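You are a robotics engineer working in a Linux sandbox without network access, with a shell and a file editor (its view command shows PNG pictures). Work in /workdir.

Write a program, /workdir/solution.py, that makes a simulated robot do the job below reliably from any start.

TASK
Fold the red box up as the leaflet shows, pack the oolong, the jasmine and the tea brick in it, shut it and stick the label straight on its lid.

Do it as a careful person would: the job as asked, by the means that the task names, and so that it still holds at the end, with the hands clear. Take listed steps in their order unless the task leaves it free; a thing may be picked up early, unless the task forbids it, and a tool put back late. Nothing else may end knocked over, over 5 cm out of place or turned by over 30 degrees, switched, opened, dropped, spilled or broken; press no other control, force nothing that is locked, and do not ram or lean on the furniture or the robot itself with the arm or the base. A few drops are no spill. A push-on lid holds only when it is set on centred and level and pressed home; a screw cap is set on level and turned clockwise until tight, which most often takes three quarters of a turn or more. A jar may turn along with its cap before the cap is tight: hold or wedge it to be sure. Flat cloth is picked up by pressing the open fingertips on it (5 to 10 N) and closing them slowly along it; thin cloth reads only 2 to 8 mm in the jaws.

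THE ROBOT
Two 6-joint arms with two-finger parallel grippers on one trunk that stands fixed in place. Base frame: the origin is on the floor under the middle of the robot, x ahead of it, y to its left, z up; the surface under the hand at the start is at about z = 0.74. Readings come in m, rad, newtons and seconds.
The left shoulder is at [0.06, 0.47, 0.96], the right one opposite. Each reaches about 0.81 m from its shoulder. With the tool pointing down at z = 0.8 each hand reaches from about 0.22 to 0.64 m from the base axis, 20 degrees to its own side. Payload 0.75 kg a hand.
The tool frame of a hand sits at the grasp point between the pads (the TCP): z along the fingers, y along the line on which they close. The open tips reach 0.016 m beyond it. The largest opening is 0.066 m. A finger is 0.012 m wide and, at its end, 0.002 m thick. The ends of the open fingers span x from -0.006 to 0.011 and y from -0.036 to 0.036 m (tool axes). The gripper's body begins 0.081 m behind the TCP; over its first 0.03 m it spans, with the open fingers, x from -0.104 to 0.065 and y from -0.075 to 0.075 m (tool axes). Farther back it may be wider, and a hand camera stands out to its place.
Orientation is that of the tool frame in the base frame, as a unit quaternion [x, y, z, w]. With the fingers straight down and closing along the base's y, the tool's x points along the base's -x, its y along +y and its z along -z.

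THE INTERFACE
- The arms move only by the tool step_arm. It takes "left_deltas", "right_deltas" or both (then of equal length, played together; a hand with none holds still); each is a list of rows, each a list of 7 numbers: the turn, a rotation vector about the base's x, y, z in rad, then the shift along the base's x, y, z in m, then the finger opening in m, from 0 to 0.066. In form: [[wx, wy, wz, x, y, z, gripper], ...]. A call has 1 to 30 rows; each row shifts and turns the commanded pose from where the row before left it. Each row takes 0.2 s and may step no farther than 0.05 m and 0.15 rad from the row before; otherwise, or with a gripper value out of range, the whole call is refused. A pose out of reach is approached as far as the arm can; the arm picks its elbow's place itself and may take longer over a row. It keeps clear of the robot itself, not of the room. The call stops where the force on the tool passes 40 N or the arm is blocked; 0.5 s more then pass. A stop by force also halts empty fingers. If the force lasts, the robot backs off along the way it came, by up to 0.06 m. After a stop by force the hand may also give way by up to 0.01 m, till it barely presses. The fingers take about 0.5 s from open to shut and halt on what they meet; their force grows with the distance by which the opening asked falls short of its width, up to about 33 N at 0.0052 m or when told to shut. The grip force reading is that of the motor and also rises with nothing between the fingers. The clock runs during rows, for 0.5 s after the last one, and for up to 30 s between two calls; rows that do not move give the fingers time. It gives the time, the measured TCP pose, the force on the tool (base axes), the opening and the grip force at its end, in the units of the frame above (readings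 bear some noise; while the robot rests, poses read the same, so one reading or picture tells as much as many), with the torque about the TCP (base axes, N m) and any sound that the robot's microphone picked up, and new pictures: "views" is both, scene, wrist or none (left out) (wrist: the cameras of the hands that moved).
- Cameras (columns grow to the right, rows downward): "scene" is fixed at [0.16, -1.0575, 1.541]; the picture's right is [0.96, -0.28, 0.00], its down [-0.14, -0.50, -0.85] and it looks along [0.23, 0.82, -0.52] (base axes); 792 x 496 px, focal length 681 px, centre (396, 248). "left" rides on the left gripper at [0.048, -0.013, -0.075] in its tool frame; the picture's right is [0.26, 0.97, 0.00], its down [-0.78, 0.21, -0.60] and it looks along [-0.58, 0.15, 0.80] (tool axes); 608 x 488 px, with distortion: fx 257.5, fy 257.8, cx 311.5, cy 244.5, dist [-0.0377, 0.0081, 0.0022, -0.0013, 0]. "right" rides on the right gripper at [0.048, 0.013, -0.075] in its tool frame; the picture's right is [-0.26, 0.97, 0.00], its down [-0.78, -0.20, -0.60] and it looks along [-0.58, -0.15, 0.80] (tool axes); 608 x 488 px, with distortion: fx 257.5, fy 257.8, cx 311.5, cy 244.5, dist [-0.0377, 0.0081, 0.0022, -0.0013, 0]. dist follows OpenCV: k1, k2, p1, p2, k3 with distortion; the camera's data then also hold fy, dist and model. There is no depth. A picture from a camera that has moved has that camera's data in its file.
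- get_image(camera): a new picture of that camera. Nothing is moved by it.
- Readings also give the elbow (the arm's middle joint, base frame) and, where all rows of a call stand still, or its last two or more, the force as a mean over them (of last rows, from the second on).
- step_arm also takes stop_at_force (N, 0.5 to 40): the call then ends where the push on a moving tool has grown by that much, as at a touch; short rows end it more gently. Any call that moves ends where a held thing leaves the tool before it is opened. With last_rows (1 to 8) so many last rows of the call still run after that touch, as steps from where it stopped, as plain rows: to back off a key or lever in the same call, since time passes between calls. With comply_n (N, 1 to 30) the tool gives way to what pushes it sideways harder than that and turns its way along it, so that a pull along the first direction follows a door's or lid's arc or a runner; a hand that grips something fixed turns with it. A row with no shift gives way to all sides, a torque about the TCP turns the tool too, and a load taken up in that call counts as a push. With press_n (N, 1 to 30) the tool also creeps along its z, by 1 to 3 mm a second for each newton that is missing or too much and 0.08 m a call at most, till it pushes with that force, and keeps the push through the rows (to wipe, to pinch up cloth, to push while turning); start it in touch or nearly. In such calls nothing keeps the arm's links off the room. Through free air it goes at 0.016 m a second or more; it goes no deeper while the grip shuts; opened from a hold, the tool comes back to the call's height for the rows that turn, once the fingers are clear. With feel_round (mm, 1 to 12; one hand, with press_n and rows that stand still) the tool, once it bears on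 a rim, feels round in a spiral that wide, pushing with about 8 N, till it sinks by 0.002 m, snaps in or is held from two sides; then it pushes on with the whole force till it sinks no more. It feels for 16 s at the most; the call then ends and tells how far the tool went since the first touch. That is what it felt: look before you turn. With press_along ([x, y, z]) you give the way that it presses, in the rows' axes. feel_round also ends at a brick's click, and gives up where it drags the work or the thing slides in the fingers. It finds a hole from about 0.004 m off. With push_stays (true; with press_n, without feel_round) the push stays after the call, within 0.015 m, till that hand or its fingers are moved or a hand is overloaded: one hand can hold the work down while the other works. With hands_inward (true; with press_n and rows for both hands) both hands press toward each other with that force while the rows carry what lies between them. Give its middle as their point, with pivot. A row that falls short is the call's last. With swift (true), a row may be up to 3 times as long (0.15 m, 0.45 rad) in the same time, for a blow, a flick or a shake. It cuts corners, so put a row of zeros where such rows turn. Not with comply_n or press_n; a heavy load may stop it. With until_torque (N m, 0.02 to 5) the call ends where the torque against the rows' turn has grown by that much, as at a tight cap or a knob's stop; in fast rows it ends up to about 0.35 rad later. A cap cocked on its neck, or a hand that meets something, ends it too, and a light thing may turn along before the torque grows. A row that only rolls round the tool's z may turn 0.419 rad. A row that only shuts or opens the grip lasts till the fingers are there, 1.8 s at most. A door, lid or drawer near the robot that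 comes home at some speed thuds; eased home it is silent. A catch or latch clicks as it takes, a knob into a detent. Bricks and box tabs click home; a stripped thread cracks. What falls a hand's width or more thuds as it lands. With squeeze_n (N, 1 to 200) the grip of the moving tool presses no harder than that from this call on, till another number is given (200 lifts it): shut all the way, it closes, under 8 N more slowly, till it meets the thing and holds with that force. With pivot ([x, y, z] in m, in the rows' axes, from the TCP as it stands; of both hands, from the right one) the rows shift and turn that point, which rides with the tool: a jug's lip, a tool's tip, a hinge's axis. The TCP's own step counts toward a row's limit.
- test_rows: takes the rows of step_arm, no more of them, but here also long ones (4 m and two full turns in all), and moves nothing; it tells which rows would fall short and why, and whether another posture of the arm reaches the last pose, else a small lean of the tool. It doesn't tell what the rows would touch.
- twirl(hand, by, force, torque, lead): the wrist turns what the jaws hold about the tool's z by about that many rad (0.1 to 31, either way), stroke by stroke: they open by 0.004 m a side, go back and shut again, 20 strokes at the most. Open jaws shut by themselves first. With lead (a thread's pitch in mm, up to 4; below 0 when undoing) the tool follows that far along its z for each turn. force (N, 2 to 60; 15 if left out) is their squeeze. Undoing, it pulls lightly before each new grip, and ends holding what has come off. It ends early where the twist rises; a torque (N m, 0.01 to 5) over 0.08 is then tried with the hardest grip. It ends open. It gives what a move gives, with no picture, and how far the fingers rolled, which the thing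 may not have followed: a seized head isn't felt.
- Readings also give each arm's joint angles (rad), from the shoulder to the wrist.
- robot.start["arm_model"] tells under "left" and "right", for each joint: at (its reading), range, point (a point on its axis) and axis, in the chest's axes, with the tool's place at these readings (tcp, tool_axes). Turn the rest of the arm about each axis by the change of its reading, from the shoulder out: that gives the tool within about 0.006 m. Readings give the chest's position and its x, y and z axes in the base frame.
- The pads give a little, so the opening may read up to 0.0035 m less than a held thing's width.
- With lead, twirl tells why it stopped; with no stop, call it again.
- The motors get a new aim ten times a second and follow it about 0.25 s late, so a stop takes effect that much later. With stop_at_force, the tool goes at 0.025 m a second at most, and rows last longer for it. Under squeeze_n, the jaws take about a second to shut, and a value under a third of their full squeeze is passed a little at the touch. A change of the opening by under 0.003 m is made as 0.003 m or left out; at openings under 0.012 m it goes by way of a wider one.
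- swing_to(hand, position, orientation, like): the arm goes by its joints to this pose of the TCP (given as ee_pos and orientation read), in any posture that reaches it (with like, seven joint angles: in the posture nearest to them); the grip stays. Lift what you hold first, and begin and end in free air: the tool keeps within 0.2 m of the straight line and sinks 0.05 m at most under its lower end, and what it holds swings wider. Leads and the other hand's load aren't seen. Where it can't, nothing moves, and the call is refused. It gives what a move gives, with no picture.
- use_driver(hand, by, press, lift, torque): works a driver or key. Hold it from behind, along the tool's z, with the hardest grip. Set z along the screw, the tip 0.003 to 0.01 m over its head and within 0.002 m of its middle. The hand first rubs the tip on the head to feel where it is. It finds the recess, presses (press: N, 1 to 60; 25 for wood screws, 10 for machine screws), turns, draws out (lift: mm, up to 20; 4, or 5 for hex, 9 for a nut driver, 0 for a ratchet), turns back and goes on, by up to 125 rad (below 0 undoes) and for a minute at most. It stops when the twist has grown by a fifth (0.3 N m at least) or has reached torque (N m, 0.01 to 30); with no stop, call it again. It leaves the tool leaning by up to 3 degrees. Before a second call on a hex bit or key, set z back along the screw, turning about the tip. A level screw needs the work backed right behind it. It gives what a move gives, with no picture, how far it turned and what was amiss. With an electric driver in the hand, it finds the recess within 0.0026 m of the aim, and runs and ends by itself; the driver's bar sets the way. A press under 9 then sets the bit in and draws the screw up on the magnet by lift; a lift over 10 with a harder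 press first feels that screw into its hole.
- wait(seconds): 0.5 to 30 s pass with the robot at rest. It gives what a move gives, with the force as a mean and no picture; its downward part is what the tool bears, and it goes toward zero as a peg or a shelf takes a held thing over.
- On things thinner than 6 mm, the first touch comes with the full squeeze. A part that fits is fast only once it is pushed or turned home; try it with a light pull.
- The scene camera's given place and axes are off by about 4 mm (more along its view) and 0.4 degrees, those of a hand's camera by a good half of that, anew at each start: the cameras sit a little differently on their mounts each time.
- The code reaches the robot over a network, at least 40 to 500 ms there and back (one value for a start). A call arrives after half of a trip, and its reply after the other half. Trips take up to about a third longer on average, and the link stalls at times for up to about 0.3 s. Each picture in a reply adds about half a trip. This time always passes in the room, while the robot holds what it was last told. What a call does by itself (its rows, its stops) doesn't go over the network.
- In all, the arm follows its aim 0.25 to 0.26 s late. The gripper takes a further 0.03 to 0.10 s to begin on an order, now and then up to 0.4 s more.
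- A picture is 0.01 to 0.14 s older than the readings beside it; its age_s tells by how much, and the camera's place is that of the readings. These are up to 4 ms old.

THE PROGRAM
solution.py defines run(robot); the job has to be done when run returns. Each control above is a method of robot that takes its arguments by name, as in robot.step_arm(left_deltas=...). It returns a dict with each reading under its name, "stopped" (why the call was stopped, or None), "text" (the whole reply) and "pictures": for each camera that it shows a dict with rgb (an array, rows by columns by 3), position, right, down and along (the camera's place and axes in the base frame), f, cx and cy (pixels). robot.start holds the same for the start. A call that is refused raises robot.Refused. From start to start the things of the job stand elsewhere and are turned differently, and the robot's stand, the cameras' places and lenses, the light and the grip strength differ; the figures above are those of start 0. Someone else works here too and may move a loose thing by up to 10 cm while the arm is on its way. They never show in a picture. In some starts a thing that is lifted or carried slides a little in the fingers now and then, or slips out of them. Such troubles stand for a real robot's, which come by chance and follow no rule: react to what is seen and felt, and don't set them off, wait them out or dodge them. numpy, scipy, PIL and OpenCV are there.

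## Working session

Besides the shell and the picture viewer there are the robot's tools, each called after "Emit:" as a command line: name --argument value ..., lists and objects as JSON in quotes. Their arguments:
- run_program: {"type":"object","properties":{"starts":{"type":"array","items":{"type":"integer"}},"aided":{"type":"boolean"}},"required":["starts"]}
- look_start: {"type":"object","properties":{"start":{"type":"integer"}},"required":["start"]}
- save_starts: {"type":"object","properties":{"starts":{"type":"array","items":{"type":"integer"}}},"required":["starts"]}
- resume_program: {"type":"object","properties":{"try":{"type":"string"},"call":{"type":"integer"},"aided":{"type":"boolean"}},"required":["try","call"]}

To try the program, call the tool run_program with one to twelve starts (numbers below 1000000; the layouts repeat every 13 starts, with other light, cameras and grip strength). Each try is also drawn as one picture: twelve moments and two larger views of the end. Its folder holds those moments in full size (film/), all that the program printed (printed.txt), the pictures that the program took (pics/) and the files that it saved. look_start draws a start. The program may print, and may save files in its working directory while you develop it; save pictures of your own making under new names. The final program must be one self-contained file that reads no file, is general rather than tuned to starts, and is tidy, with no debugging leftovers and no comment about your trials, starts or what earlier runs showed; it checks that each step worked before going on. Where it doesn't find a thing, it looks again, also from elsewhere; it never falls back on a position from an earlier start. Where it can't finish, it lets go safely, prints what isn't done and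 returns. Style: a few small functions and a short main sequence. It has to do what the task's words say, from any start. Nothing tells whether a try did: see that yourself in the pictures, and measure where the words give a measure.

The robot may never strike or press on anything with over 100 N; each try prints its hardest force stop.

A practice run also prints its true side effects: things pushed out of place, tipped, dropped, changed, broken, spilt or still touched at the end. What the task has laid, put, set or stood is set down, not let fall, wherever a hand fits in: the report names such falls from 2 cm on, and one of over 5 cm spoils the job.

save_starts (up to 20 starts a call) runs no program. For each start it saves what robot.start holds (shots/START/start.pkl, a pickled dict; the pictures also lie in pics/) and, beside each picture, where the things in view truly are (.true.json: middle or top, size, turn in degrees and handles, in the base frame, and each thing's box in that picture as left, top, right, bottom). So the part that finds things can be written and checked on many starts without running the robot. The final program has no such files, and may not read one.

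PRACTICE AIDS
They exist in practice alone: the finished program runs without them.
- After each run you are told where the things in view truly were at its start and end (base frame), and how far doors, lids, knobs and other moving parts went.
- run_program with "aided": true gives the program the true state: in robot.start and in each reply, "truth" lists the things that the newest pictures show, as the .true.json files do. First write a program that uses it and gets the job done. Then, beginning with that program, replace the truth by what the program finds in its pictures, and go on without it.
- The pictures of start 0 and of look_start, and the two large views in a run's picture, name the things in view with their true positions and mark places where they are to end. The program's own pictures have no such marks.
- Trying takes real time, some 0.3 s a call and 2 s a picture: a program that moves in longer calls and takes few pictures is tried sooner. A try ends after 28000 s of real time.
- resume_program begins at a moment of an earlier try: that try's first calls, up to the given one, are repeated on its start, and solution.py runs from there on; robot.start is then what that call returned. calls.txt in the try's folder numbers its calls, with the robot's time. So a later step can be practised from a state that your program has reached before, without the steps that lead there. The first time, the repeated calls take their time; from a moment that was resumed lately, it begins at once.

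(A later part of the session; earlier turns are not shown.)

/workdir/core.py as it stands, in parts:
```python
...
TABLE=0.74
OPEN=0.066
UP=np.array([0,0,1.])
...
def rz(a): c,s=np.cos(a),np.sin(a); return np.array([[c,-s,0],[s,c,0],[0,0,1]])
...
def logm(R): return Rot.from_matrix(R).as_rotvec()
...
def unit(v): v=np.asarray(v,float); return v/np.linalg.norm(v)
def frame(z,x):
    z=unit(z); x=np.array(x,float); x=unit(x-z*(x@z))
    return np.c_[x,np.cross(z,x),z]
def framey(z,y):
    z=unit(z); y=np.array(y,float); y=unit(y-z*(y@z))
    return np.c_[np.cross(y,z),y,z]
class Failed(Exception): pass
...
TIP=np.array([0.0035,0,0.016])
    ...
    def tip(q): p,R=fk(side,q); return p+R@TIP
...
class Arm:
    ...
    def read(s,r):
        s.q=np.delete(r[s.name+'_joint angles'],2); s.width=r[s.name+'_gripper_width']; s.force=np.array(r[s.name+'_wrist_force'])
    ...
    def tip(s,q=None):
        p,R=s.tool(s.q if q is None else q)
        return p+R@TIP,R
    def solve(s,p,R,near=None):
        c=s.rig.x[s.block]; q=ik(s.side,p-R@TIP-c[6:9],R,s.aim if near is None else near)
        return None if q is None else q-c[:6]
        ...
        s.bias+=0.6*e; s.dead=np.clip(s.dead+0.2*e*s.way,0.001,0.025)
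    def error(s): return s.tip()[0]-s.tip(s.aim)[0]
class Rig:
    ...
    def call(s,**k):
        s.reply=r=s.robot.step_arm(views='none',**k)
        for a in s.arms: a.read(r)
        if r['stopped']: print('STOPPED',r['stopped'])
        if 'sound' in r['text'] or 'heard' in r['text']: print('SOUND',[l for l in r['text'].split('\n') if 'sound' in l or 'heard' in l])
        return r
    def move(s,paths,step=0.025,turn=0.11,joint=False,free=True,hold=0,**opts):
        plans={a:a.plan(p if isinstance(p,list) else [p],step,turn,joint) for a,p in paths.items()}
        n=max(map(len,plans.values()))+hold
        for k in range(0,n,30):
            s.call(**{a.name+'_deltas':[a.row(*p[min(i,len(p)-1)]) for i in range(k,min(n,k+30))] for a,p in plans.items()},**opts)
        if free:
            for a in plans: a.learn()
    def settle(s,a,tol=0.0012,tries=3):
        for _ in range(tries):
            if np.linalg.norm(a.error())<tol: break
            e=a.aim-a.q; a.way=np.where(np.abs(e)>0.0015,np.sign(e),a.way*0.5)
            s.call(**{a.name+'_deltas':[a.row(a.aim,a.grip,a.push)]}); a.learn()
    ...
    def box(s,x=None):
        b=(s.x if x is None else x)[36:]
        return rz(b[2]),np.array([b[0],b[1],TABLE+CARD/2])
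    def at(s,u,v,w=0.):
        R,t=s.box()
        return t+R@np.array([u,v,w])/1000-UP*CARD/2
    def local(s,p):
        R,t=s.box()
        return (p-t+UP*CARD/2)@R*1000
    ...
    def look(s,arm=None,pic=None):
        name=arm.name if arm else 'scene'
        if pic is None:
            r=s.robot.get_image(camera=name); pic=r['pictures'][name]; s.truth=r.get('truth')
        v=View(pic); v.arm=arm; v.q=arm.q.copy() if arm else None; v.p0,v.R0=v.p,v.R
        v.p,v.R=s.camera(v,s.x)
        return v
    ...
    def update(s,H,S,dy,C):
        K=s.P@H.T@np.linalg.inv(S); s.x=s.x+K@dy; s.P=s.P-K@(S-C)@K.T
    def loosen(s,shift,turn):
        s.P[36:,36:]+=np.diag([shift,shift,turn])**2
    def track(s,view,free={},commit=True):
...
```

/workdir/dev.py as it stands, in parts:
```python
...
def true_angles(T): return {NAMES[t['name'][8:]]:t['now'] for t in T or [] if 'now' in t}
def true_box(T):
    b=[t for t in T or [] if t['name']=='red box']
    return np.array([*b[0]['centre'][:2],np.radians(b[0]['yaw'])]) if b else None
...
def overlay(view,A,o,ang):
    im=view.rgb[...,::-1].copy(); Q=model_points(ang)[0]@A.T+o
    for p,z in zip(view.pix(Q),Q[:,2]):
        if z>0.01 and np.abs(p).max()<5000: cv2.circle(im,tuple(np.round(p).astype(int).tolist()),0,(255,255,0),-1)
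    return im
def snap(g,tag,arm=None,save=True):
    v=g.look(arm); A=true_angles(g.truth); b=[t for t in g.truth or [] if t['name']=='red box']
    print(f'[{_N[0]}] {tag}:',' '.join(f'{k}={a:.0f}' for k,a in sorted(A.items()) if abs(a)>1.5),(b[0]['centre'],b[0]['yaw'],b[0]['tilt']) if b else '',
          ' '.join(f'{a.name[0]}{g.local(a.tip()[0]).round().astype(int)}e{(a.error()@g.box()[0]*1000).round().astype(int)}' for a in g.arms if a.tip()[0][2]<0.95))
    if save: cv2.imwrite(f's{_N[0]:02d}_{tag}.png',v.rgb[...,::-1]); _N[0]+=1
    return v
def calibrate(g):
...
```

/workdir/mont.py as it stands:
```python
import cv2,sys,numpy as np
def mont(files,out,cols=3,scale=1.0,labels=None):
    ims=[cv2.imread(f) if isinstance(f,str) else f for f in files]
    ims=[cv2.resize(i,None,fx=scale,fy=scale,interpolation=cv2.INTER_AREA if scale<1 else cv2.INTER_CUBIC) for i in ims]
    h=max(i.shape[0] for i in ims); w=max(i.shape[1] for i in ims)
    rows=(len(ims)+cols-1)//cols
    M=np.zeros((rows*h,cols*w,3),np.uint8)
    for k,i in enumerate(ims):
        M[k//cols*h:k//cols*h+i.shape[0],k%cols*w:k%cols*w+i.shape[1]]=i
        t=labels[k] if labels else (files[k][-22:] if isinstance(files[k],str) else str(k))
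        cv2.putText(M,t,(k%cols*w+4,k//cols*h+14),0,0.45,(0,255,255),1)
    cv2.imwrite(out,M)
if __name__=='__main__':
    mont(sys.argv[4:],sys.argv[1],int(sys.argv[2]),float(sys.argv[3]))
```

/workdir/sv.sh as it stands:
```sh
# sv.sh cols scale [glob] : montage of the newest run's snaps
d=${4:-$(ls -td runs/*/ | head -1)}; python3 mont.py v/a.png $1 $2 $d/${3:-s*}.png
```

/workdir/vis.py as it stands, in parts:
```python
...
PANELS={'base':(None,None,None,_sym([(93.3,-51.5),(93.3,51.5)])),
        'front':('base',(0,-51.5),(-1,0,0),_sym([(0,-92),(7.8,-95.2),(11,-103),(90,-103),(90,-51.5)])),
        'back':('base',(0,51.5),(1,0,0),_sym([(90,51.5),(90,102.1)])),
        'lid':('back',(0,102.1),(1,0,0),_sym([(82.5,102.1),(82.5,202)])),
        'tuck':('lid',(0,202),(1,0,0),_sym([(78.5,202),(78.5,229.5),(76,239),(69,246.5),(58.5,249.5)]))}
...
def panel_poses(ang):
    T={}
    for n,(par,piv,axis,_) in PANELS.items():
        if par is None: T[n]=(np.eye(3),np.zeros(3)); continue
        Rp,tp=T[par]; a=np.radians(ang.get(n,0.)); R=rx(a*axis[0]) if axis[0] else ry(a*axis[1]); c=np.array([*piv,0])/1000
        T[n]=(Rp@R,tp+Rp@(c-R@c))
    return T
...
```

View /workdir/start0/pics/000_scene.png

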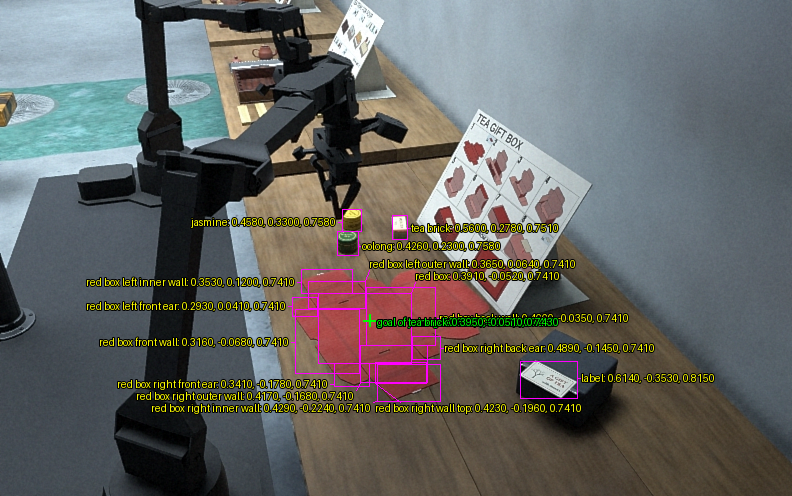

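```bash
cd /workdir && cat runs/008_start7/calls.txt | head -30 && cat >> dev.py <<'EOF'
class Counter:
    def __init__(s,robot): s._r=robot; s.n=0; s.start=robot.start; s.Refused=robot.Refused
    def __getattr__(s,k):
        f=getattr(s._r,k)
        def call(**a):
            s.n+=1; return f(**a)
        return call
def ckpt(g,name):
    d=dict(n=g.robot.n,rig={k:v for k,v in g.__dict__.items() if k not in('robot','reply','left','right','arms','truth')},arms=[{k:v for k,v in a.__dict__.items() if k!='rig'} for a in g.arms])
    pickle.dump(d,open(f'ck_{name}.pkl','wb')); print(f'CKPT {name} call {g.robot.n}')
def begin(robot):
    g=Rig.__new__(Rig); robot=Counter(robot)
    if RESUME:
        d=pickle.loads(RESUME); g.__dict__.update(d['rig']); g.robot=robot; g.reply=robot.start; robot.n=d['n']
        g.left,g.right=g.arms=tuple(Arm.__new__(Arm) for _ in range(2))
        for a,s in zip(g.arms,d['arms']): a.__dict__.update(s); a.rig=g
        return g
    g.__init__(robot)
    g.x[36:]=true_box(robot.start['truth']); g.P[36:,36:]=np.diag([.001,.001,.01])**2
    calibrate(g); ckpt(g,'cal')
    return g
EOF
cat > mk.sh <<'EOF'
# mk.sh X.py [checkpoint.pkl]
cat core.py vis.py dev.py > solution.py
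python3 -c "
import sys,pickle
f=sys.argv[1] if len(sys.argv)>1 else None
print('RESUME='+(repr(open(f,'rb').read()) if f else 'None'))
if f: print('resume at call',pickle.load(open(f,'rb'))['n'],file=sys.stderr)" $2 >> solution.py
cat $1 >> solution.py
EOF
sed -i "s/print(a.name,a.error()\*1000,f and.*/None/; s/; print('scene',f and.*//; s/    print(g.x\[:15\]\*1000.*//; s/print('fingers',g.fit_fingers(\(.*\)))$/g.fit_fingers(\1)/" dev.py && sed -n '/def calibrate/,/class Counter/p' dev.py
cat > e.py <<'EOF'
def run(robot):
    g=begin(robot); L,R=g.arms
    Rb=g.box()[0]
    g.move({L:(np.array([.3,.25,.95]),frame([0,0,-1],[-1,.5,0]))},joint=True,step=.04)
    d=Rb@[0,1,0]; e=Rb@[1,0,0]; u=55; W=.063
    def pose(a,w,dz=0):
        a=np.radians(a); m=-d*np.cos(a)+UP*np.sin(a)
        z=-UP*np.cos(a)-d*np.sin(a)
        T=framey(z-e*.25,m)
        if T[:,0]@e<0: T=T@rz(np.pi)
        return g.at(u,-45,3.7+dz)+m*w/2,T
    g.move({R:(*pose(-3,W,25),W)},joint=True)
    g.move({R:pose(-3,W,6)},step=.008); g.settle(R); g.track(g.look(R)); g.move({R:pose(-3,W,5)}); g.settle(R)
    g.move({R:(*pose(-3,W),W,[0,0,-12])},free=False); snap(g,'down',R); print(R.width)
    g.move({R:(*pose(-1,.059),0,[0,0,-12])},free=False,hold=4,squeeze_n=5); snap(g,'squeeze',R); print(R.width,g.reply['right_finger_force'])
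    for A in (8,20,35):
        g.move({R:(*pose(A,R.width),0,[0,0,-12])},free=False,turn=.04); snap(g,'roll',R); print(R.width,g.reply['right_finger_force'])
    g.move({R:(*pose(35,R.width),OPEN,[0,0,-3])},free=False,hold=2); snap(g,'open',R)
    p,T=R.tip(); g.move({R:(p-T[:,2]*.03,T)},free=False); snap(g,'free',R)
    robot.wait(seconds=10); snap(g,'later',R)
EOF
sh mk.sh e.py
```

```text
1 4.2 s step_arm
2 4.5 s get_image
3 4.9 s get_image
4 8.8 s step_arm
5 9.0 s get_image
6 9.4 s get_image
7 13.6 s step_arm
8 13.9 s get_image
9 14.4 s get_image
10 20.6 s step_arm
11 20.8 s get_image
12 21.3 s get_image
13 25.8 s step_arm
14 26.1 s get_image
15 26.5 s get_image
16 26.9 s get_image
17 34.0 s step_arm
18 36.1 s step_arm
19 37.8 s step_arm
20 39.6 s step_arm
21 41.0 s step_arm
22 42.0 s step_arm
23 42.3 s get_image
24 43.9 s step_arm
25 44.1 s get_image
26 45.7 s step_arm
27 45.9 s get_image
28 48.0 s step_arm
29 48.3 s get_image
30 49.8 s step_arm
def calibrate(g):
    L,R=g.arms
    for a in g.arms: g.fit_fingers(g.look(a,g.robot.start['pictures'][a.name]))
    for k,(x,y,z,fw,inw,roll) in enumerate([(.30,.14,.92,0,.1,.3),(.36,.13,.86,.2,.5,1.5),(.24,.13,.85,.6,.1,.5),(.40,.15,.86,-.4,.4,1.3),(.34,.2,.85,.1,.9,2.2)]):
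        c=g.at(0,0)
        g.move({a:(np.array([x+c[0]-.36,y*a.side+c[1],z]),frame([fw,-a.side*inw,-1],[-np.cos(roll),a.side*np.sin(roll),0])) for a in g.arms},step=.04,joint=True)
        for a in g.arms:
            v=g.look(a); f=g.track(v); None
    f=g.track(g.look())

class Counter:
```

Emit:
run_program --starts '[7]' --aided true

```text
start 7: the program ran to its end; ended at 75 s after 43 calls; force stops 0; side effects: none; picture: runs/009_start7/film.png
truly, at the start (base frame, m): red box middle [0.358, -0.025, 0.741], turned -88.0 degrees; oolong middle [0.382, 0.275, 0.758], turned -54.0 degrees; red box inside top [0.362, -0.025, 0.743], turned -88.0 degrees; jasmine middle [0.301, 0.354, 0.758], turned 36.0 degrees; tea brick middle [0.54, 0.345, 0.751], turned 130.0 degrees; label middle [0.579, -0.317, 0.815], turned -82.0 degrees; red box front wall middle [0.281, -0.029, 0.741], turned to 0.0 degrees (shut 90.0, open 0.0); red box right outer wall middle [0.363, -0.144, 0.741], turned to -0.0 degrees (shut 90.0, open 0.0); red box right front ear middle [0.287, -0.141, 0.741], turned to -0.0 degrees (shut 90.0, open 0.0); red box back wall middle [0.435, -0.022, 0.741], turned to -0.0 degrees (shut 90.0, open 0.0); red box right wall top middle [0.364, -0.173, 0.741], turned to -0.0 degrees (shut 90.0, open 0.0); red box right back ear middle [0.438, -0.134, 0.741], turned to 0.0 degrees (shut 90.0, open 0.0); red box right inner wall middle [0.365, -0.201, 0.741], turned to 0.0 degrees (shut 90.0, open 0.0); red box left outer wall middle [0.353, 0.094, 0.741], turned to -0.0 degrees (shut 90.0, open 0.0); red box left front ear middle [0.278, 0.084, 0.741], turned to -0.0 degrees (shut 90.0, open 0.0); red box lid middle [0.51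, -0.019, 0.741], turned to -0.0 degrees (shut 90.0, open 0.0)
truly, at the end (base frame, m): red box middle [0.368, -0.023, 0.742], turned -86.0 degrees; oolong middle [0.382, 0.275, 0.758], turned -54.0 degrees; red box inside top [0.372, -0.023, 0.743], turned -86.0 degrees; jasmine middle [0.301, 0.354, 0.758], turned 36.0 degrees; tea brick middle [0.54, 0.345, 0.751], turned 130.0 degrees; label middle [0.579, -0.317, 0.815], turned -82.0 degrees; red box right front ear middle [0.302, -0.141, 0.747], turned to 0.1 degrees (shut 90.0, open 0.0); red box front wall middle [0.292, -0.029, 0.747], turned to 13.1 degrees (shut 90.0, open 0.0); red box right outer wall middle [0.377, -0.142, 0.742], turned to 0.1 degrees (shut 90.0, open 0.0); red box right wall top middle [0.379, -0.171, 0.742], turned to -0.0 degrees (shut 90.0, open 0.0); red box right inner wall middle [0.382, -0.199, 0.742], turned to -0.0 degrees (shut 90.0, open 0.0); red box right back ear middle [0.452, -0.13, 0.742], turned to 0.0 degrees (shut 90.0, open 0.0); red box back wall middle [0.445, -0.018, 0.742], turned to 0.0 degrees (shut 90.0, open 0.0); red box left front ear middle [0.285, 0.083, 0.747], turned to -0.0 degrees (shut 90.0, open 0.0); red box left outer wall middle [0.359, 0.095, 0.742], turned to 0.3 degrees (shut 90.0, open 0.0); red box right lid wing middle [0.529, -0.112, 0.742], turned to 0.0 degrees (shut 90.0, open 0.0)
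truly, parts that move: red box front wall turns from 90 (shut) to 0 (open) degrees: 0 at the start, 0 to 36.2 on the way, 13.1 at the end; red box right outer wall turns from 90 (shut) to 0 (open) degrees: -0 at the start, -0 to 0.1 on the way, 0.1 at the end; red box right front ear turns from 90 (shut) to 0 (open) degrees: -0 at the start, -0 to 0.1 on the way, 0.1 at the end; red box back wall turns from 90 (shut) to 0 (open) degrees: -0 at the start, -0 to -0 on the way, 0 at the end; red box right wall top turns from 90 (shut) to 0 (open) degrees: -0 at the start, -0 to -0 on the way, -0 at the end; red box right back ear turns from 90 (shut) to 0 (open) degrees: 0 at the start, 0 to 0 on the way, 0 at the end; red box right inner wall turns from 90 (shut) to 0 (open) degrees: 0 at the start, 0 to 0 on the way, -0 at the end; red box left outer wall turns from 90 (shut) to 0 (open) degrees: -0 at the start, -0 to 0.3 on the way, 0.3 at the end
CKPT cal call 16
[0] down:  ([0.358, -0.025, 0.741], -88.0, 0) r[ 58 -77   5]e[3 0 3]
0.0629
[1] squeeze:  ([0.357, -0.025, 0.741], -88.0, 0) r[ 58 -77   5]e[ 3 -2  2]
0.0555 5.5
[2] roll: front=10 ([0.359, -0.024, 0.741], -87.0, 0) r[ 58 -75   9]e[ 3 -2  1]
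0.0552 4.3
[3] roll: front=22 ([0.36, -0.023, 0.741], -86.0, 0) r[ 58 -70  15]e[3 1 1]
0.0545 6.3
[4] roll: front=36 ([0.361, -0.023, 0.741], -86.0, 0) r[ 58 -66  19]e[3 1 0]
0.0535 2.9
[5] open: front=13 ([0.368, -0.023, 0.742], -86.0, 0) r[ 57 -61  26]e[2 6 7]
[6] free: front=13 ([0.368, -0.023, 0.742], -86.0, 0) r[ 63 -45  50]e[ 0  0 -1]
[7] later: front=13 ([0.368, -0.023, 0.742], -86.0, 0) r[ 63 -45  50]e[ 0  0 -1]
```

```bash
cd /workdir
cat > chk.py <<'EOF'
exec(open('core.py').read()); exec(open('vis.py').read())
def _hull(a,b,n=14):
    a,b=np.array(a,float),np.array(b,float); P=[]
    for f in np.linspace(0,1,n):
        z,x0,x1,y0,y1=a+f*(b-a)
        for s in np.linspace(0,1,max(3,int((x1-x0)/5))): P+=[(x0+s*(x1-x0),y0,z),(x0+s*(x1-x0),y1,z)]
        for s in np.linspace(0,1,max(3,int((y1-y0)/5))): P+=[(x0,y0+s*(y1-y0),z),(x1,y0+s*(y1-y0),z)]
    return np.array(P)
def hand(side,w):
    h=w*500; H={}
    f=np.r_[_hull((4,-5,11,0.5,7),(-9,-10,13.5,1,13.6),4),_hull((-9,-10,13.5,1,13.6),(-78,-20,20,5,36))]
    H['f+']=f+[0,h,0]; H['f-']=(f+[0,h,0])*[1,-1,1]
    H['rail']=_hull((-81,-22,22,-75,75),(-105,-22,22,-75,75),6)
    H['motor']=_hull((-105,-28,28,-32,32),(-230,-28,28,-32,32))
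    H['d405']=np.r_[_hull((-84,-104,-58,-22,22),(-128,-104,-58,-22,22),8),_hull((-105,-60,-22,-22,22),(-135,-60,-22,-22,22),6)]
    H['cam']=_hull((-70,38,65,-13*side-14,-13*side+14),(-98,38,65,-13*side-14,-13*side+14),6)
    return H
def plate_dist(P,poly):
    A=np.array(poly,float); B=np.roll(A,-1,0); D=B-A; q=P[:,None,:2]-A
    t=np.clip((q*D).sum(2)/np.maximum((D*D).sum(1),1e-9),0,1); d=np.linalg.norm(q-t[...,None]*D,axis=2).min(1)
    y=P[:,1:2]; cr=((A[:,1]>y)!=(B[:,1]>y))&(P[:,:1]<A[:,0]+(y-A[:,1])*D[:,0]/np.where(D[:,1]==0,1e-9,D[:,1]))
    return np.hypot(np.where(cr.sum(1)%2==1,0,d),P[:,2])-1.3
def world(side,p,R,w): return {k:(p-R@TIP)+v/1000@R.T for k,v in hand(side,w).items()}
def clear(g,side,p,R,w,ang,skip=()):
    T=panel_poses(ang); Rb,tb=g.box(); out=[]
    for k,W in world(side,p,R,w).items():
        out.append(((W[:,2].min()-TABLE)*1000,k,'table'))
        out.append((np.maximum(W[:,0]-.17,W[:,2]-.84).min()*1000,k,'platform'))
        B=(W-tb)@Rb
        for n,(Rp,tp) in T.items():
            if n in skip or (Rp[2,2]>.999 and abs(tp[2])<1e-4): continue
            out.append((plate_dist((B-tp)@Rp*1000,PANELS[n][3]).min(),k,n))
    return sorted(out)
class Fake:
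    start={s+k:v for s in('left','right') for k,v in(('_joint angles',[.9,.2,0,1.3,0,1.6,.9]),('_gripper_width',.066),('_wrist_force',[0,0,0]))}
def rig(cx=.38):
    g=Rig(Fake); g.x[36:]=[cx,0,-np.pi/2]; return g
def show(g,a,pose,ang,tag='',n=4,skip=()):
    p,R=pose[:2]; w=pose[2] if len(pose)>2 and pose[2] is not None else 0
    q=a.solve(p,R)
    if q is not None: a.aim=q
    c=clear(g,a.side,p,R,w,ang,skip)
    print(tag,'NO IK' if q is None else np.degrees(q).round().astype(int),'; '.join(f'{k}/{m} {d:.0f}' for d,k,m in c[:n] if d<30))
EOF
python3 - <<'EOF'
import re
s=open('/workdir/core.py').read()
s=s.replace("""    def error(s): return""","""    def at(s,u,v,w): return s.rig.at(-s.side*u,v,w)
    def dir(s,u,v,w): return s.rig.box()[0]@unit([-s.side*u,v,w])
    def pose(s,point,back,camera,grip=None,push=(0,0,0)):
        return s.at(*point),frame(-s.dir(*back),s.dir(*camera)),grip,s.dir(*push)*np.linalg.norm(push) if any(push) else np.zeros(3)
    def error(s): return""")
open('/workdir/core.py','w').write(s)
EOF
cat > geo.py <<'EOF'
W3=np.array([0,0,1.])
def cs(deg): return np.cos(np.radians(deg)),np.sin(np.radians(deg))
def crease_pose(a,heel,out,cam,skew,angle,width,lift=0.,grip=None,push=0.):
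    """One fingertip at heel, the other one width away on a panel that has risen by angle."""
    out,cam=np.array(out,float),np.array(cam,float); c,s=cs(angle); ck,sk=cs(skew)
    span=out*c+W3*s; normal=W3*c-out*s
    point=np.array([*heel,2.6+lift])+span*width/2+normal*4.7*abs(sk)
    return a.pose(point,normal*ck+cam*sk,cam,width/1000 if grip is None else grip,(0,0,-push))
def ear_pose(a,v,angle,grip,away=0.,slant=50,u=114,s=27,cam=-1):
    """The fingers astride the ear of the front (v=-1) or back (v=1) wall, which stands at angle."""
    c,sn=cs(angle); up=np.array([0,v*c,sn]); U=np.array([1.,0,0]); ck,sk=cs(slant); back=U*ck+up*sk
    return a.pose(np.array([u,51.5*v,1.3])+up*s+back*away,back,-cam*(U*sk-up*ck),grip)
EOF
cat > t.py <<'EOF'
exec(open('chk.py').read()); exec(open('geo.py').read())
g=rig(); L,R=g.arms
for A in (-3,30,50,55): show(g,R,crease_pose(R,(55,-45),(0,-1,0),(1,0,0),20,A,56),dict(front=A),f'front {A}',skip=['front'])
for A in (-3,30,40,50): show(g,R,crease_pose(R,(149,-25),(1,0,0),(0,-1,0),20,A,54),dict(innerR=A,front=30),f'side {A}',skip=['innerR'])
for A in (-3,30,50,55): show(g,L,crease_pose(L,(100,45),(0,1,0),(1,0,0),0,A,56),dict(back=A,front=30),f'back {A}')
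for A,w,aw in ((55,.044,40),(55,.044,0),(55,.003,0),(90,.003,0),(115,.003,0)): show(g,R,ear_pose(R,1,A,w,aw),dict(back=A,front=30,innerR=15),f'bear {A}',skip=['bearR'])
for cam in (-1,1):
  for A,w,aw in ((55,.044,40),(55,.044,0),(55,.003,0),(90,.003,0),(115,.003,0)): show(g,R,ear_pose(R,-1,A,w,aw,cam=cam),dict(back=88,front=A if w<.01 else 30,innerR=15),f'fear {A}')
EOF
python3 t.py
```

```text
front -3 [ 56  35 104  22  24 -53] f+/table 10; f-/table 13; f+/fearR 25; f-/fearR 27
front 30 [ 44  47  82  39  64 -62] f-/table 8; f+/fearR 27; f-/fearR 28
front 50 [ 40  59  64  46  87 -57] f-/table 4; rail/table 22; f+/fearR 28; f-/fearR 28
front 55 [ 39  63  59  49  92 -54] f-/table 3; rail/table 14; f+/fearR 28; f-/fearR 28
side -3 [ 52  28 118 143 -23 -95] f-/table 10; f+/table 13; f+/fearR 21
side 30 [  61   42   93  145  -67 -104] f+/table 8; f+/fearR 15; f+/front 28
side 40 [  63   48   84  144  -79 -108] f+/table 6; f+/fearR 12; rail/front 18; f+/front 19
side 50 [  64   55   74  141  -90 -111] f+/table 4; rail/front 4; f+/fearR 8; f+/front 10
back -3 [ 43  55  61   2  67 -48] f+/table 11; f+/bearL 12; f+/wingL 12; f+/back 12
back 30 [ 53  42  90 -42  37  -5] f-/table 9; f+/wingL 15; f+/back 15; f+/bearL 15
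back 50 [ 60  43  99 -82  42  37] f-/table 5; f+/wingL 17; f+/back 17; f+/bearL 17
back 55 [ 61  44 100 -89  46  45] f-/table 4; rail/fearL 10; rail/front 10; f+/wingL 17
bear 55 [ 21  55  66  50  80 -75] 
bear 55 [ 24  57  68  52  76 -76] f-/table 10; d405/wingR 11; d405/tuck 16; d405/lid 25
bear 55 [ 24  57  68  52  76 -76] d405/wingR 11; f-/wingR 16; f+/wingR 16; d405/tuck 16
bear 90 [  31   38  100   64   38 -111] d405/wingR 11; f+/wingR 16; f-/wingR 16; d405/tuck 16
bear 115 [ 37  33 117 -55 -23  -1] d405/wingR 11; f+/wingR 16; f-/wingR 16; d405/tuck 16
fear 55 [ 54  22 144  -2 -37 -47] rail/platform 1; f+/platform 28; motor/platform 30
fear 55 [ 54  29 137  -1 -37 -47] f+/fearR 1; f+/table 10; rail/platform 19; f+/front 24
fear 55 [ 54  29 137  -1 -37 -47] f+/fearR 1; f-/fearR 1; rail/platform 19; f+/table 22
fear 90 [ 39  29 121 -94 -30  51] f+/fearR 1; f-/fearR 1; f+/front 24; f-/front 24
fear 115 [  32   39  105 -117  -53   84] f+/fearR 1; f-/fearR 1; d405/wingR 15; d405/lid 19
fear 55 [ 53  22 145  -3 -38 133] rail/platform 4
fear 55 [ 53  30 137  -3 -39 133] f-/fearR 2; f-/table 10; d405/table 17; rail/platform 22
fear 55 [ 53  30 137  -3 -39 133] f+/fearR 1; f-/fearR 1; d405/table 17; rail/platform 22
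fear 90 [ 39  29 122  87  30  49] f-/fearR 1; f+/fearR 1; f-/front 25; f+/front 25
fear 115 [ 32  39 106  64  53  83] f+/fearR 1; f-/fearR 1; cam/wingR 21; d405/table 23
```

```bash
cd /workdir && cat > job.py <<'EOF'
def rest_pose(a): return a.pose((215,-70,150),(.45,-.25,1),(1,-.3,0),OPEN)
def rest(g,*arms): g.move({a:rest_pose(a) for a in arms},step=.045,turn=.14,joint=True)
def go(g,a,pose): g.move({a:pose},step=.045,turn=.14,joint=True)
def backed(pose,d): return (pose[0]-pose[1][:,2]*d,*pose[1:3])
def raised(pose,d): return (pose[0]+UP*d,*pose[1:3])
def see(g,a,**free):
    f=g.track(g.look(a),free)
    print('  see',a and a.name,f and (f['n'],round(f['rms'],2),{k:(round(f['ang'][k]),round(f['sd'][k],1)) for k in free},f['x'][3:6]*1000),{k:round(v) for k,v in true_angles(g.truth).items() if k in free})
    return f
def lever_up(g,a,heel,out,cam,skew,span,angle):
    """Pin the card with one finger and roll the panel up by its edge with the other."""
    def pose(angle,width,**k): return crease_pose(a,heel,out,cam,skew,angle,width,**k)
    wide=span+4
    go(g,a,pose(-3,wide,lift=60)); g.move({a:pose(-3,wide,lift=14)},step=.015); see(g,a)
    g.move({a:pose(-3,wide,lift=7)},step=.004); g.settle(a)
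    g.move({a:pose(-3,wide,lift=1,push=12)},free=False)
    g.move({a:pose(-1,span,lift=1,push=12,grip=0)},free=False,hold=4,squeeze_n=5); w=a.width
    g.move({a:pose(angle,span-2,lift=1,push=12,grip=0)},free=False,turn=.06); print('  widths',span,w,a.width)
    g.loosen(.004,.04)
def let_go(g,a):
    p,R=a.tip(a.aim); g.move({a:(p,R,OPEN,[0,0,-2])},free=False,hold=1,squeeze_n=200)
    g.move({a:(p+UP*.04-R[:,2]*.03,R)},step=.012)
def turn_wall(g,a,v,helper=None):
    name='back' if v>0 else 'front'
    go(g,a,ear_pose(a,v,55,.044,25,u=135,s=50)); see(g,a,**{name:5})
    g.move({a:ear_pose(a,v,55,.044,0)},step=.012); snap(g,'astride',a)
    g.move({a:ear_pose(a,v,55,0)},free=False,hold=2,squeeze_n=200); print('  width',a.width)
    if helper: let_go(g,helper); rest(g,helper)
    snap(g,'gripped',a)
    g.move({a:[ear_pose(a,v,k,0) for k in (65,75,85,95,105,115)]},free=False,turn=.08); snap(g,'over',a); snap(g,'over',g.left)
    g.move({a:[ear_pose(a,v,k,0) for k in (105,90)]},free=False,turn=.08)
    g.move({a:ear_pose(a,v,90,.03)},free=False,hold=1); g.move({a:ear_pose(a,v,90,.03,50)},step=.015); g.loosen(.008,.08)
    g.ang[name]=90; see(g,a,**{name:10}); rest(g,a); see(g,a,**{name:10}); see(g,g.left,**{name:10}); snap(g,'up',g.left)
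EOF
cat > e.py <<'EOF'
def run(robot):
    g=begin(robot); L,R=g.arms
    rest(g,L,R)
    for a in (R,L):
        k='R' if a is R else 'L'
        lever_up(g,a,(148,-25),(1,0,0),(0,-1,0),20,53,42); snap(g,'side',a); let_go(g,a); g.ang['inner'+k]=15; rest(g,a); see(g,a,**{'inner'+k:10})
    lever_up(g,R,(55,-45),(0,-1,0),(1,0,0),20,58,55); snap(g,'front',R); let_go(g,R); g.ang['front']=30; rest(g,R); see(g,R,front=10)
    ckpt(g,'creased')
    lever_up(g,L,(100,44),(0,1,0),(1,0,0),0,57,55); snap(g,'back',L); g.ang['back']=55
    turn_wall(g,R,1,L)
    turn_wall(g,R,-1)
    ckpt(g,'walls'); snap(g,'end')
EOF
sed -i 's/cat core.py vis.py dev.py >/cat core.py vis.py dev.py geo.py job.py >/' mk.sh && sh mk.sh e.py runs/009_start7/ck_cal.pkl
```

```text
resume at call 16
```

Emit:
resume_program --try "009_start7" --call 16 --aided true

```text
start 7: the program ran to its end; ended at 194 s after 94 calls; force stops 0; side effects: gift box left side is still touched; picture: runs/010_start7/film.png
truly, at the start (base frame, m): red box middle [0.358, -0.025, 0.741], turned -88.0 degrees; oolong middle [0.382, 0.275, 0.758], turned -54.0 degrees; red box inside top [0.362, -0.025, 0.743], turned -88.0 degrees; jasmine middle [0.301, 0.354, 0.758], turned 36.0 degrees; tea brick middle [0.54, 0.345, 0.751], turned 130.0 degrees; label middle [0.579, -0.317, 0.815], turned -82.0 degrees; red box front wall middle [0.281, -0.029, 0.741], turned to 0.0 degrees (shut 90.0, open 0.0); red box right outer wall middle [0.363, -0.144, 0.741], turned to -0.0 degrees (shut 90.0, open 0.0); red box right front ear middle [0.287, -0.141, 0.741], turned to -0.0 degrees (shut 90.0, open 0.0); red box back wall middle [0.435, -0.022, 0.741], turned to -0.0 degrees (shut 90.0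, open 0.0); red box right wall top middle [0.364, -0.173, 0.741], turned to -0.0 degrees (shut 90.0, open 0.0); red box right back ear middle [0.438, -0.134, 0.741], turned to 0.0 degrees (shut 90.0, open 0.0); red box right inner wall middle [0.365, -0.201, 0.741], turned to 0.0 degrees (shut 90.0, open 0.0); red box left outer wall middle [0.353, 0.094, 0.741], turned to -0.0 degrees (shut 90.0, open 0.0); red box left front ear middle [0.278, 0.084, 0.741], turned to -0.0 degrees (shut 90.0, open 0.0); red box lid middle [0.51, -0.019, 0.741], turned to -0.0 degrees (shut 90.0, open 0.0)
truly, at the end (base frame, m): red box middle [0.256, 0.064, 0.966], turned -84.0 degrees; oolong middle [0.382, 0.275, 0.758], turned -54.0 degrees; red box inside top [0.26, 0.064, 0.964], turned -84.0 degrees; jasmine middle [0.301, 0.354, 0.758], turned 36.0 degrees; tea brick middle [0.54, 0.345, 0.751], turned 130.0 degrees; label middle [0.579, -0.317, 0.815], turned -82.0 degrees; red box left outer wall middle [0.244, 0.163, 0.901], turned to -3.8 degrees (shut 90.0, open 0.0); red box left wall top middle [0.24, 0.187, 0.885], turned to 1.2 degrees (shut 90.0, open 0.0); red box left inner wall middle [0.242, 0.212, 0.873], turned to 17.1 degrees (shut 90.0, open 0.0); red box left back ear middle [0.298, 0.133, 0.858], turned to 0.1 degrees (shut 90.0, open 0.0); red box left front ear middle [0.195, 0.185, 0.955], turned to 0.2 degrees (shut 90.0, open 0.0); red box back wall middle [0.309, 0.039, 0.917], turned to 0.5 degrees (shut 90.0, open 0.0); red box left lid wing middle [0.355, 0.098, 0.816], turned to 1.0 degrees (shut 90.0, open 0.0); red box front wall middle [0.204, 0.091, 1.016], turned to 5.3 degrees (shut 90.0, open 0.0); red box right inner wall middle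 [0.277, -0.079, 1.065], turned to 17.1 degrees (shut 90.0, open 0.0); red box right back ear middle [0.319, -0.055, 0.979], turned to 0.2 degrees (shut 90.0, open 0.0)
truly, parts that move: red box front wall turns from 90 (shut) to 0 (open) degrees: 0 at the start, 0 to 6.3 on the way, 5.3 at the end; red box right outer wall turns from 90 (shut) to 0 (open) degrees: -0 at the start, -0.3 to 0.3 on the way, 0.1 at the end; red box right front ear turns from 90 (shut) to 0 (open) degrees: -0 at the start, -0 to 0.1 on the way, -0 at the end; red box back wall turns from 90 (shut) to 0 (open) degrees: -0 at the start, -0.1 to 1.2 on the way, 0.5 at the end; red box right wall top turns from 90 (shut) to 0 (open) degrees: -0 at the start, -0.2 to 2.1 on the way, -0.2 at the end; red box right back ear turns from 90 (shut) to 0 (open) degrees: 0 at the start, 0 to 0.8 on the way, 0.2 at the end; red box right inner wall turns from 90 (shut) to 0 (open) degrees: 0 at the start, 0 to 41.6 on the way, 17.1 at the end; red box left outer wall turns from 90 (shut) to 0 (open) degrees: -0 at the start, -10.3 to 0.8 on the way, -3.8 at the end
 see right (133, 0.45, {}, array([ 0.8,  0.2, -0.2])) {}
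  widths 58 0.0579 0.0068
[2] front: front=6 innerL=18 innerR=18 ([0.349, -0.042, 0.743], -87.0, 1) l[-227  -71  156]e[ 0 -1  7] r[ 74 -54   9]e[ 19   6 -19]
  see right (32, 1.52, {'front': (30, np.float64(5.7))}, array([-4.9,  0.8,  1.4])) {'front': 6}
CKPT creased call 61
  see left (5, 1.68, {}, array([-1. , -0.2, -0.1])) {}
  widths 57 0.0431 0.0
[3] back: innerL=17 innerR=17 ([0.389, -0.044, 0.741], -93.0, 0) l[-109   48    5]e[ -9 -11 -21] r[214 -73 157]e[0 1 7]
  see right (7, 1.49, {'back': (55, np.float64(2.8))}, array([-0.2,  0. , -0.1])) {}
[4] astride: innerL=17 innerR=17 ([0.389, -0.044, 0.742], -93.0, 0) l[-109   48    5]e[ -9 -12 -21] r[116  67  21]e[ 2  0 -2]
  width 0.0
[5] gripped: front=5 innerL=17 outerL=-4 ([0.256, 0.063, 0.964], -84.0, 56) l[-213  -68  155]e[2 2 5] r[113  64  19]e[-1 -3 -4]
[6] over: front=5 innerL=17 outerL=-4 ([0.255, 0.064, 0.964], -84.0, 57) l[-213  -69  156]e[2 1 6] r[117  43  23]e[ 3  2 -2]
[7] over: front=5 innerL=17 outerL=-4 ([0.255, 0.064, 0.964], -84.0, 57) l[-213  -69  156]e[2 1 6] r[117  43  23]e[ 3  2 -2]
  see right (95, 0.23, {'back': (96, np.float64(0.6))}, array([-5.3,  1.2,  1. ])) {'back': 1}
  see right (15, 1.7, {'back': (102, np.float64(1.2))}, array([0.8, 0.4, 0.8])) {'back': 1}
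  see left (17, 1.52, {'back': (113, np.float64(0.7))}, array([-0.5,  0. ,  0.1])) {'back': 1}
[8] up: front=5 innerL=17 outerL=-4 ([0.255, 0.064, 0.965], -84.0, 57) l[-213  -74  156]e[1 1 6] r[210 -59 160]e[-5 11 10]
  see right None {'front': 5}
[9] astride: front=5 innerL=17 outerL=-4 ([0.255, 0.065, 0.965], -84.0, 57) l[-214  -73  156]e[1 1 6] r[  99 -124   91]e[-15 -57  67]
  width 0.0
[10] gripped: front=5 innerL=17 outerL=-4 ([0.255, 0.065, 0.965], -84.0, 57) l[-214  -73  156]e[1 1 6] r[  93 -128   89]e[-21 -61  66]
[11] over: front=5 innerL=17 outerL=-4 ([0.255, 0.065, 0.966], -84.0, 57) l[-213  -73  157]e[1 1 7] r[100 -92  92]e[-14 -51  67]
[12] over: front=5 innerL=17 outerL=-4 ([0.255, 0.065, 0.966], -84.0, 57) l[-213  -73  157]e[1 1 7] r[100 -92  92]e[-14 -51  67]
  see right None {'front': 5}
  see right None {'front': 5}
  see left (14, 1.58, {'front': (90, np.float64(10.0))}, array([-1.1,  0.2,  0.3])) {'front': 5}
[13] up: front=5 innerL=17 innerR=17 outerL=-4 ([0.256, 0.064, 0.966], -84.0, 57) l[-214  -73  158]e[1 1 8]
CKPT walls call 109
[14] end: front=5 innerL=17 innerR=17 outerL=-4 ([0.256, 0.064, 0.966], -84.0, 57) l[-214  -73  158]e[1 1 8]
```

```bash
cd /workdir && head -12 runs/010_start7/printed.txt; sh sv.sh 2 0.7 's0[0-3]*'
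```

```text
  see right (65, 1.2, {}, array([ 0.1, -0.3,  0.1])) {}
  widths 53 0.0504 0.0486
[0] side: innerR=42 topR=2 ([0.361, -0.026, 0.742], -89.0, 0) l[-215  -70  153]e[0 0 3] r[166 -26  22]e[ 1 -1  1]
  see right (251, 0.41, {'innerR': (19, np.float64(1.1))}, array([4.6, 4. , 8.2])) {'innerR': 18}
  see left (66, 1.3, {}, array([ 0.7, -0.1, -0.4])) {}
  widths 53 0.0502 0.048
[1] side: innerL=42 innerR=18 ([0.359, -0.015, 0.742], -88.0, 0) l[-169  -28   21]e[-3 -3  0] r[227 -67 155]e[2 4 5]
  see left (266, 0.41, {'innerL': (18, np.float64(1.1))}, array([-6.2,  5.2, 10.2])) {'innerL': 18}
  see right (133, 0.45, {}, array([ 0.8,  0.2, -0.2])) {}
  widths 58 0.0579 0.0068
[2] front: front=6 innerL=18 innerR=18 ([0.349, -0.042, 0.743], -87.0, 1) l[-227  -71  156]e[ 0 -1  7] r[ 74 -54   9]e[ 19   6 -19]
  see right (32, 1.52, {'front': (30, np.float64(5.7))}, array([-4.9,  0.8,  1.4])) {'front': 6}
```

View /workdir/v/a.png

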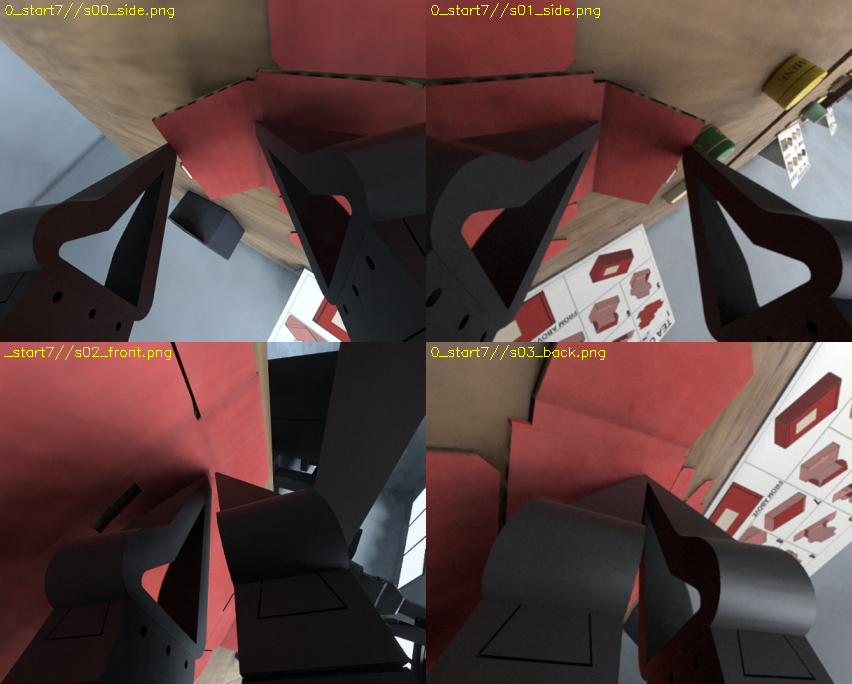

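```bash
cd /workdir && python3 - <<'EOF'
s=open('job.py').read()
a=s.index('def see('); b=s.index('def let_go')
s=s[:a]+'''def see(g,a,**free):
    v=g.look(a); f=g.track(v,free); t=true_box(g.truth)
    print('  see',a and a.name[0],f and (f['n'],round(f['rms'],2),{k:(round(f['ang'][k]),round(float(f['sd'][k]),1)) for k in free}),{k:round(v) for k,v in true_angles(g.truth).items() if k in free},t is not None and (g.x[36:]-t)*1000)
    if f: cv2.imwrite(f'o{g.robot.n:03d}.png',overlay(v,f['A'],f['o'],f['ang']))
    return f
def lever_up(g,a,edge,length,out,cam,skew,angle):
    """Pin the card with one finger and roll the panel up by its edge with the other."""
    def pose(angle,width,back,**k): return crease_pose(a,np.array(edge)-np.array(out[:2])*(length+back),out,cam,skew,angle,width,**k)
    wide,span=length+13,length+3
    go(g,a,pose(-3,wide,9,lift=70)); see(g,a); g.move({a:pose(-3,wide,9,lift=18)},step=.015); see(g,a)
    g.move({a:pose(-3,wide,9,lift=7)},step=.004); g.settle(a)
    g.move({a:pose(-3,wide,9,lift=1,push=14)},free=False)
    g.move({a:pose(-2,span,6,lift=1,push=14)},free=False,hold=1); w=[a.width]
    g.move({a:[pose(k,span,6,lift=1,push=14,grip=0) for k in (-2,-2,-1,0,1,2,3,4,6,8)]},free=False,squeeze_n=7); w.append(a.width)
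    g.move({a:pose(angle,span-2,6,lift=1,push=14,grip=0)},free=False,turn=.06); print('  widths',span,np.array(w+[a.width])*1000)
    g.loosen(.005,.04)
    if a.width<.042: raise Failed('slipped')
'''+s[b:]
open('job.py','w').write(s)
EOF
cat > e.py <<'EOF'
def run(robot):
    g=begin(robot); L,R=g.arms
    rest(g,L,R)
    for a in (R,L):
        k='R' if a is R else 'L'
        lever_up(g,a,(201,-25),49,(1,0,0),(0,-1,0),20,44); snap(g,'side',a); let_go(g,a); g.ang['inner'+k]=18; rest(g,a); see(g,a,**{'inner'+k:10})
    ckpt(g,'sides')
    lever_up(g,R,(55,-103),51.5,(0,-1,0),(1,0,0),20,55); snap(g,'front',R); let_go(g,R); g.ang['front']=30; rest(g,R); see(g,R,front=10)
    ckpt(g,'creased')
    lever_up(g,L,(100,101),49.5,(0,1,0),(1,0,0),0,55); snap(g,'back',L); g.ang['back']=55
    turn_wall(g,R,1,L)
    turn_wall(g,R,-1)
    ckpt(g,'walls'); snap(g,'end')
EOF
sh mk.sh e.py runs/009_start7/ck_cal.pkl
```

```text
resume at call 16
```

Emit:
resume_program --try "009_start7" --call 16 --aided true

```text
start 7: the program crashed; ended at 56 s after 13 calls; force stops 1, the hardest at 40 N; side effects: none; picture: runs/011_start7/film.png
truly, at the start (base frame, m): red box middle [0.358, -0.025, 0.741], turned -88.0 degrees; oolong middle [0.382, 0.275, 0.758], turned -54.0 degrees; red box inside top [0.362, -0.025, 0.743], turned -88.0 degrees; jasmine middle [0.301, 0.354, 0.758], turned 36.0 degrees; tea brick middle [0.54, 0.345, 0.751], turned 130.0 degrees; label middle [0.579, -0.317, 0.815], turned -82.0 degrees; red box front wall middle [0.281, -0.029, 0.741], turned to 0.0 degrees (shut 90.0, open 0.0); red box right outer wall middle [0.363, -0.144, 0.741], turned to -0.0 degrees (shut 90.0, open 0.0); red box right front ear middle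 [0.287, -0.141, 0.741], turned to -0.0 degrees (shut 90.0, open 0.0); red box back wall middle [0.435, -0.022, 0.741], turned to -0.0 degrees (shut 90.0, open 0.0); red box right wall top middle [0.364, -0.173, 0.741], turned to -0.0 degrees (shut 90.0, open 0.0); red box right back ear middle [0.438, -0.134, 0.741], turned to 0.0 degrees (shut 90.0, open 0.0); red box right inner wall middle [0.365, -0.201, 0.741], turned to 0.0 degrees (shut 90.0, open 0.0); red box left outer wall middle [0.353, 0.094, 0.741], turned to -0.0 degrees (shut 90.0, open 0.0); red box left front ear middle [0.278, 0.084, 0.741], turned to -0.0 degrees (shut 90.0, open 0.0); red box lid middle [0.51, -0.019, 0.741], turned to -0.0 degrees (shut 90.0, open 0.0)
truly, at the end (base frame, m): red box middle [0.358, -0.019, 0.741], turned -88.0 degrees; oolong middle [0.382, 0.275, 0.758], turned -54.0 degrees; red box inside top [0.362, -0.019, 0.743], turned -88.0 degrees; jasmine middle [0.301, 0.354, 0.758], turned 36.0 degrees; tea brick middle [0.54, 0.345, 0.751], turned 130.0 degrees; label middle [0.579, -0.317, 0.815], turned -82.0 degrees; red box right wall top middle [0.364, -0.166, 0.742], turned to 1.0 degrees (shut 90.0, open 0.0); red box right inner wall middle [0.365, -0.194, 0.743], turned to 1.4 degrees (shut 90.0, open 0.0); red box right outer wall middle [0.363, -0.138, 0.742], turned to 0.2 degrees (shut 90.0, open 0.0); red box right front ear middle [0.287, -0.134, 0.742], turned to 0.0 degrees (shut 90.0, open 0.0); red box right back ear middle [0.438, -0.128, 0.742], turned to 0.0 degrees (shut 90.0, open 0.0); red box front wall middle [0.281, -0.022, 0.742], turned to 0.0 degrees (shut 90.0, open 0.0); red box left inner wall middle [0.35, 0.157, 0.742], turned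 to -0.0 degrees (shut 90.0, open 0.0); red box left wall top middle [0.352, 0.129, 0.742], turned to -0.0 degrees (shut 90.0, open 0.0); red box left front ear middle [0.277, 0.09, 0.742], turned to 0.1 degrees (shut 90.0, open 0.0); red box back wall middle [0.435, -0.016, 0.742], turned to 0.0 degrees (shut 90.0, open 0.0)
truly, parts that move: red box front wall turns from 90 (shut) to 0 (open) degrees: 0 at the start, 0 to 0 on the way, 0 at the end; red box right outer wall turns from 90 (shut) to 0 (open) degrees: -0 at the start, -0.1 to 0.2 on the way, 0.2 at the end; red box right front ear turns from 90 (shut) to 0 (open) degrees: -0 at the start, -0 to -0 on the way, 0 at the end; red box back wall turns from 90 (shut) to 0 (open) degrees: -0 at the start, -0 to -0 on the way, 0 at the end; red box right wall top turns from 90 (shut) to 0 (open) degrees: -0 at the start, -0 to 1 on the way, 1 at the end; red box right back ear turns from 90 (shut) to 0 (open) degrees: 0 at the start, 0 to 0 on the way, 0 at the end; red box right inner wall turns from 90 (shut) to 0 (open) degrees: 0 at the start, 0 to 1.4 on the way, 1.4 at the end; red box left outer wall turns from 90 (shut) to 0 (open) degrees: -0 at the start, -0 to -0 on the way, -0 at the end
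  see r (74, 0.94, {}) {} [0.5 0.1 9.8]
  see r (76, 1.22, {}) {} [0.5 0.1 9.8]
STOPPED stopped in row 2 (right hand): the force on the tool passed its limit at 40 N (the readings are from after the stop); the commanded pose is now the measured one
  widths 52 [57.8  6.6  0. ]
Traceback (most recent call last):
  File "solution.py", line 408, in run
    lever_up(g,a,(201,-25),49,(1,0,0),(0,-1,0),20,44); snap(g,'side',a); let_go(g,a); g.ang['inner'+k]=18; rest(g,a); see(g,a,**{'inner'+k:10})
    ~~~~~~~~^^^^^^^^^^^^^^^^^^^^^^^^^^^^^^^^^^^^^^^^^
  File "solution.py", line 387, in lever_up
    if a.width<.042: raise Failed('slipped')
                     ^^^^^^^^^^^^^^^^^^^^^^^
<run_path>.Failed: slipped
```

```bash
cd /workdir && tail -8 runs/011_start7/calls.txt; python3 - <<'EOF'
s=open('core.py').read()
s=s.replace("""        if r['stopped']: print('STOPPED',r['stopped'])
""","""        if r['stopped']: print('STOPPED',r['stopped'])
        if getattr(s,'loud',0): print('   ',s.robot.n,*[f"{a.name[0]} F{a.force@s.box()[0]} T{np.array(r[a.name+'_ft_torque'])@s.box()[0]*100} w{a.width*1000:.1f} g{r[a.name+'_finger_force']} p{s.local(a.tip()[0])} e{a.error()@s.box()[0]*1000} r{np.degrees(logm(a.tip()[1]@a.tip(a.aim)[1].T))@s.box()[0]}" for a in s.arms if a.name+'_deltas' in k])
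""")
open('core.py','w').write(s)
EOF
cat > e.py <<'EOF'
def run(robot):
    g=begin(robot); L,R=g.arms
    rest(g,L,R); g.loud=1
    lever_up(g,R,(201,-25),49,(1,0,0),(0,-1,0),20,44)
EOF
sh mk.sh e.py runs/009_start7/ck_cal.pkl; python3 mont.py v/a.png 2 0.8 runs/011_start7/o0*.png
```

```text
22 38.9 s step_arm
23 39.9 s step_arm
24 40.9 s step_arm
25 41.8 s step_arm
26 43.5 s step_arm
27 44.5 s step_arm
28 52.7 s step_arm
29 55.6 s step_armresume at call 16
```

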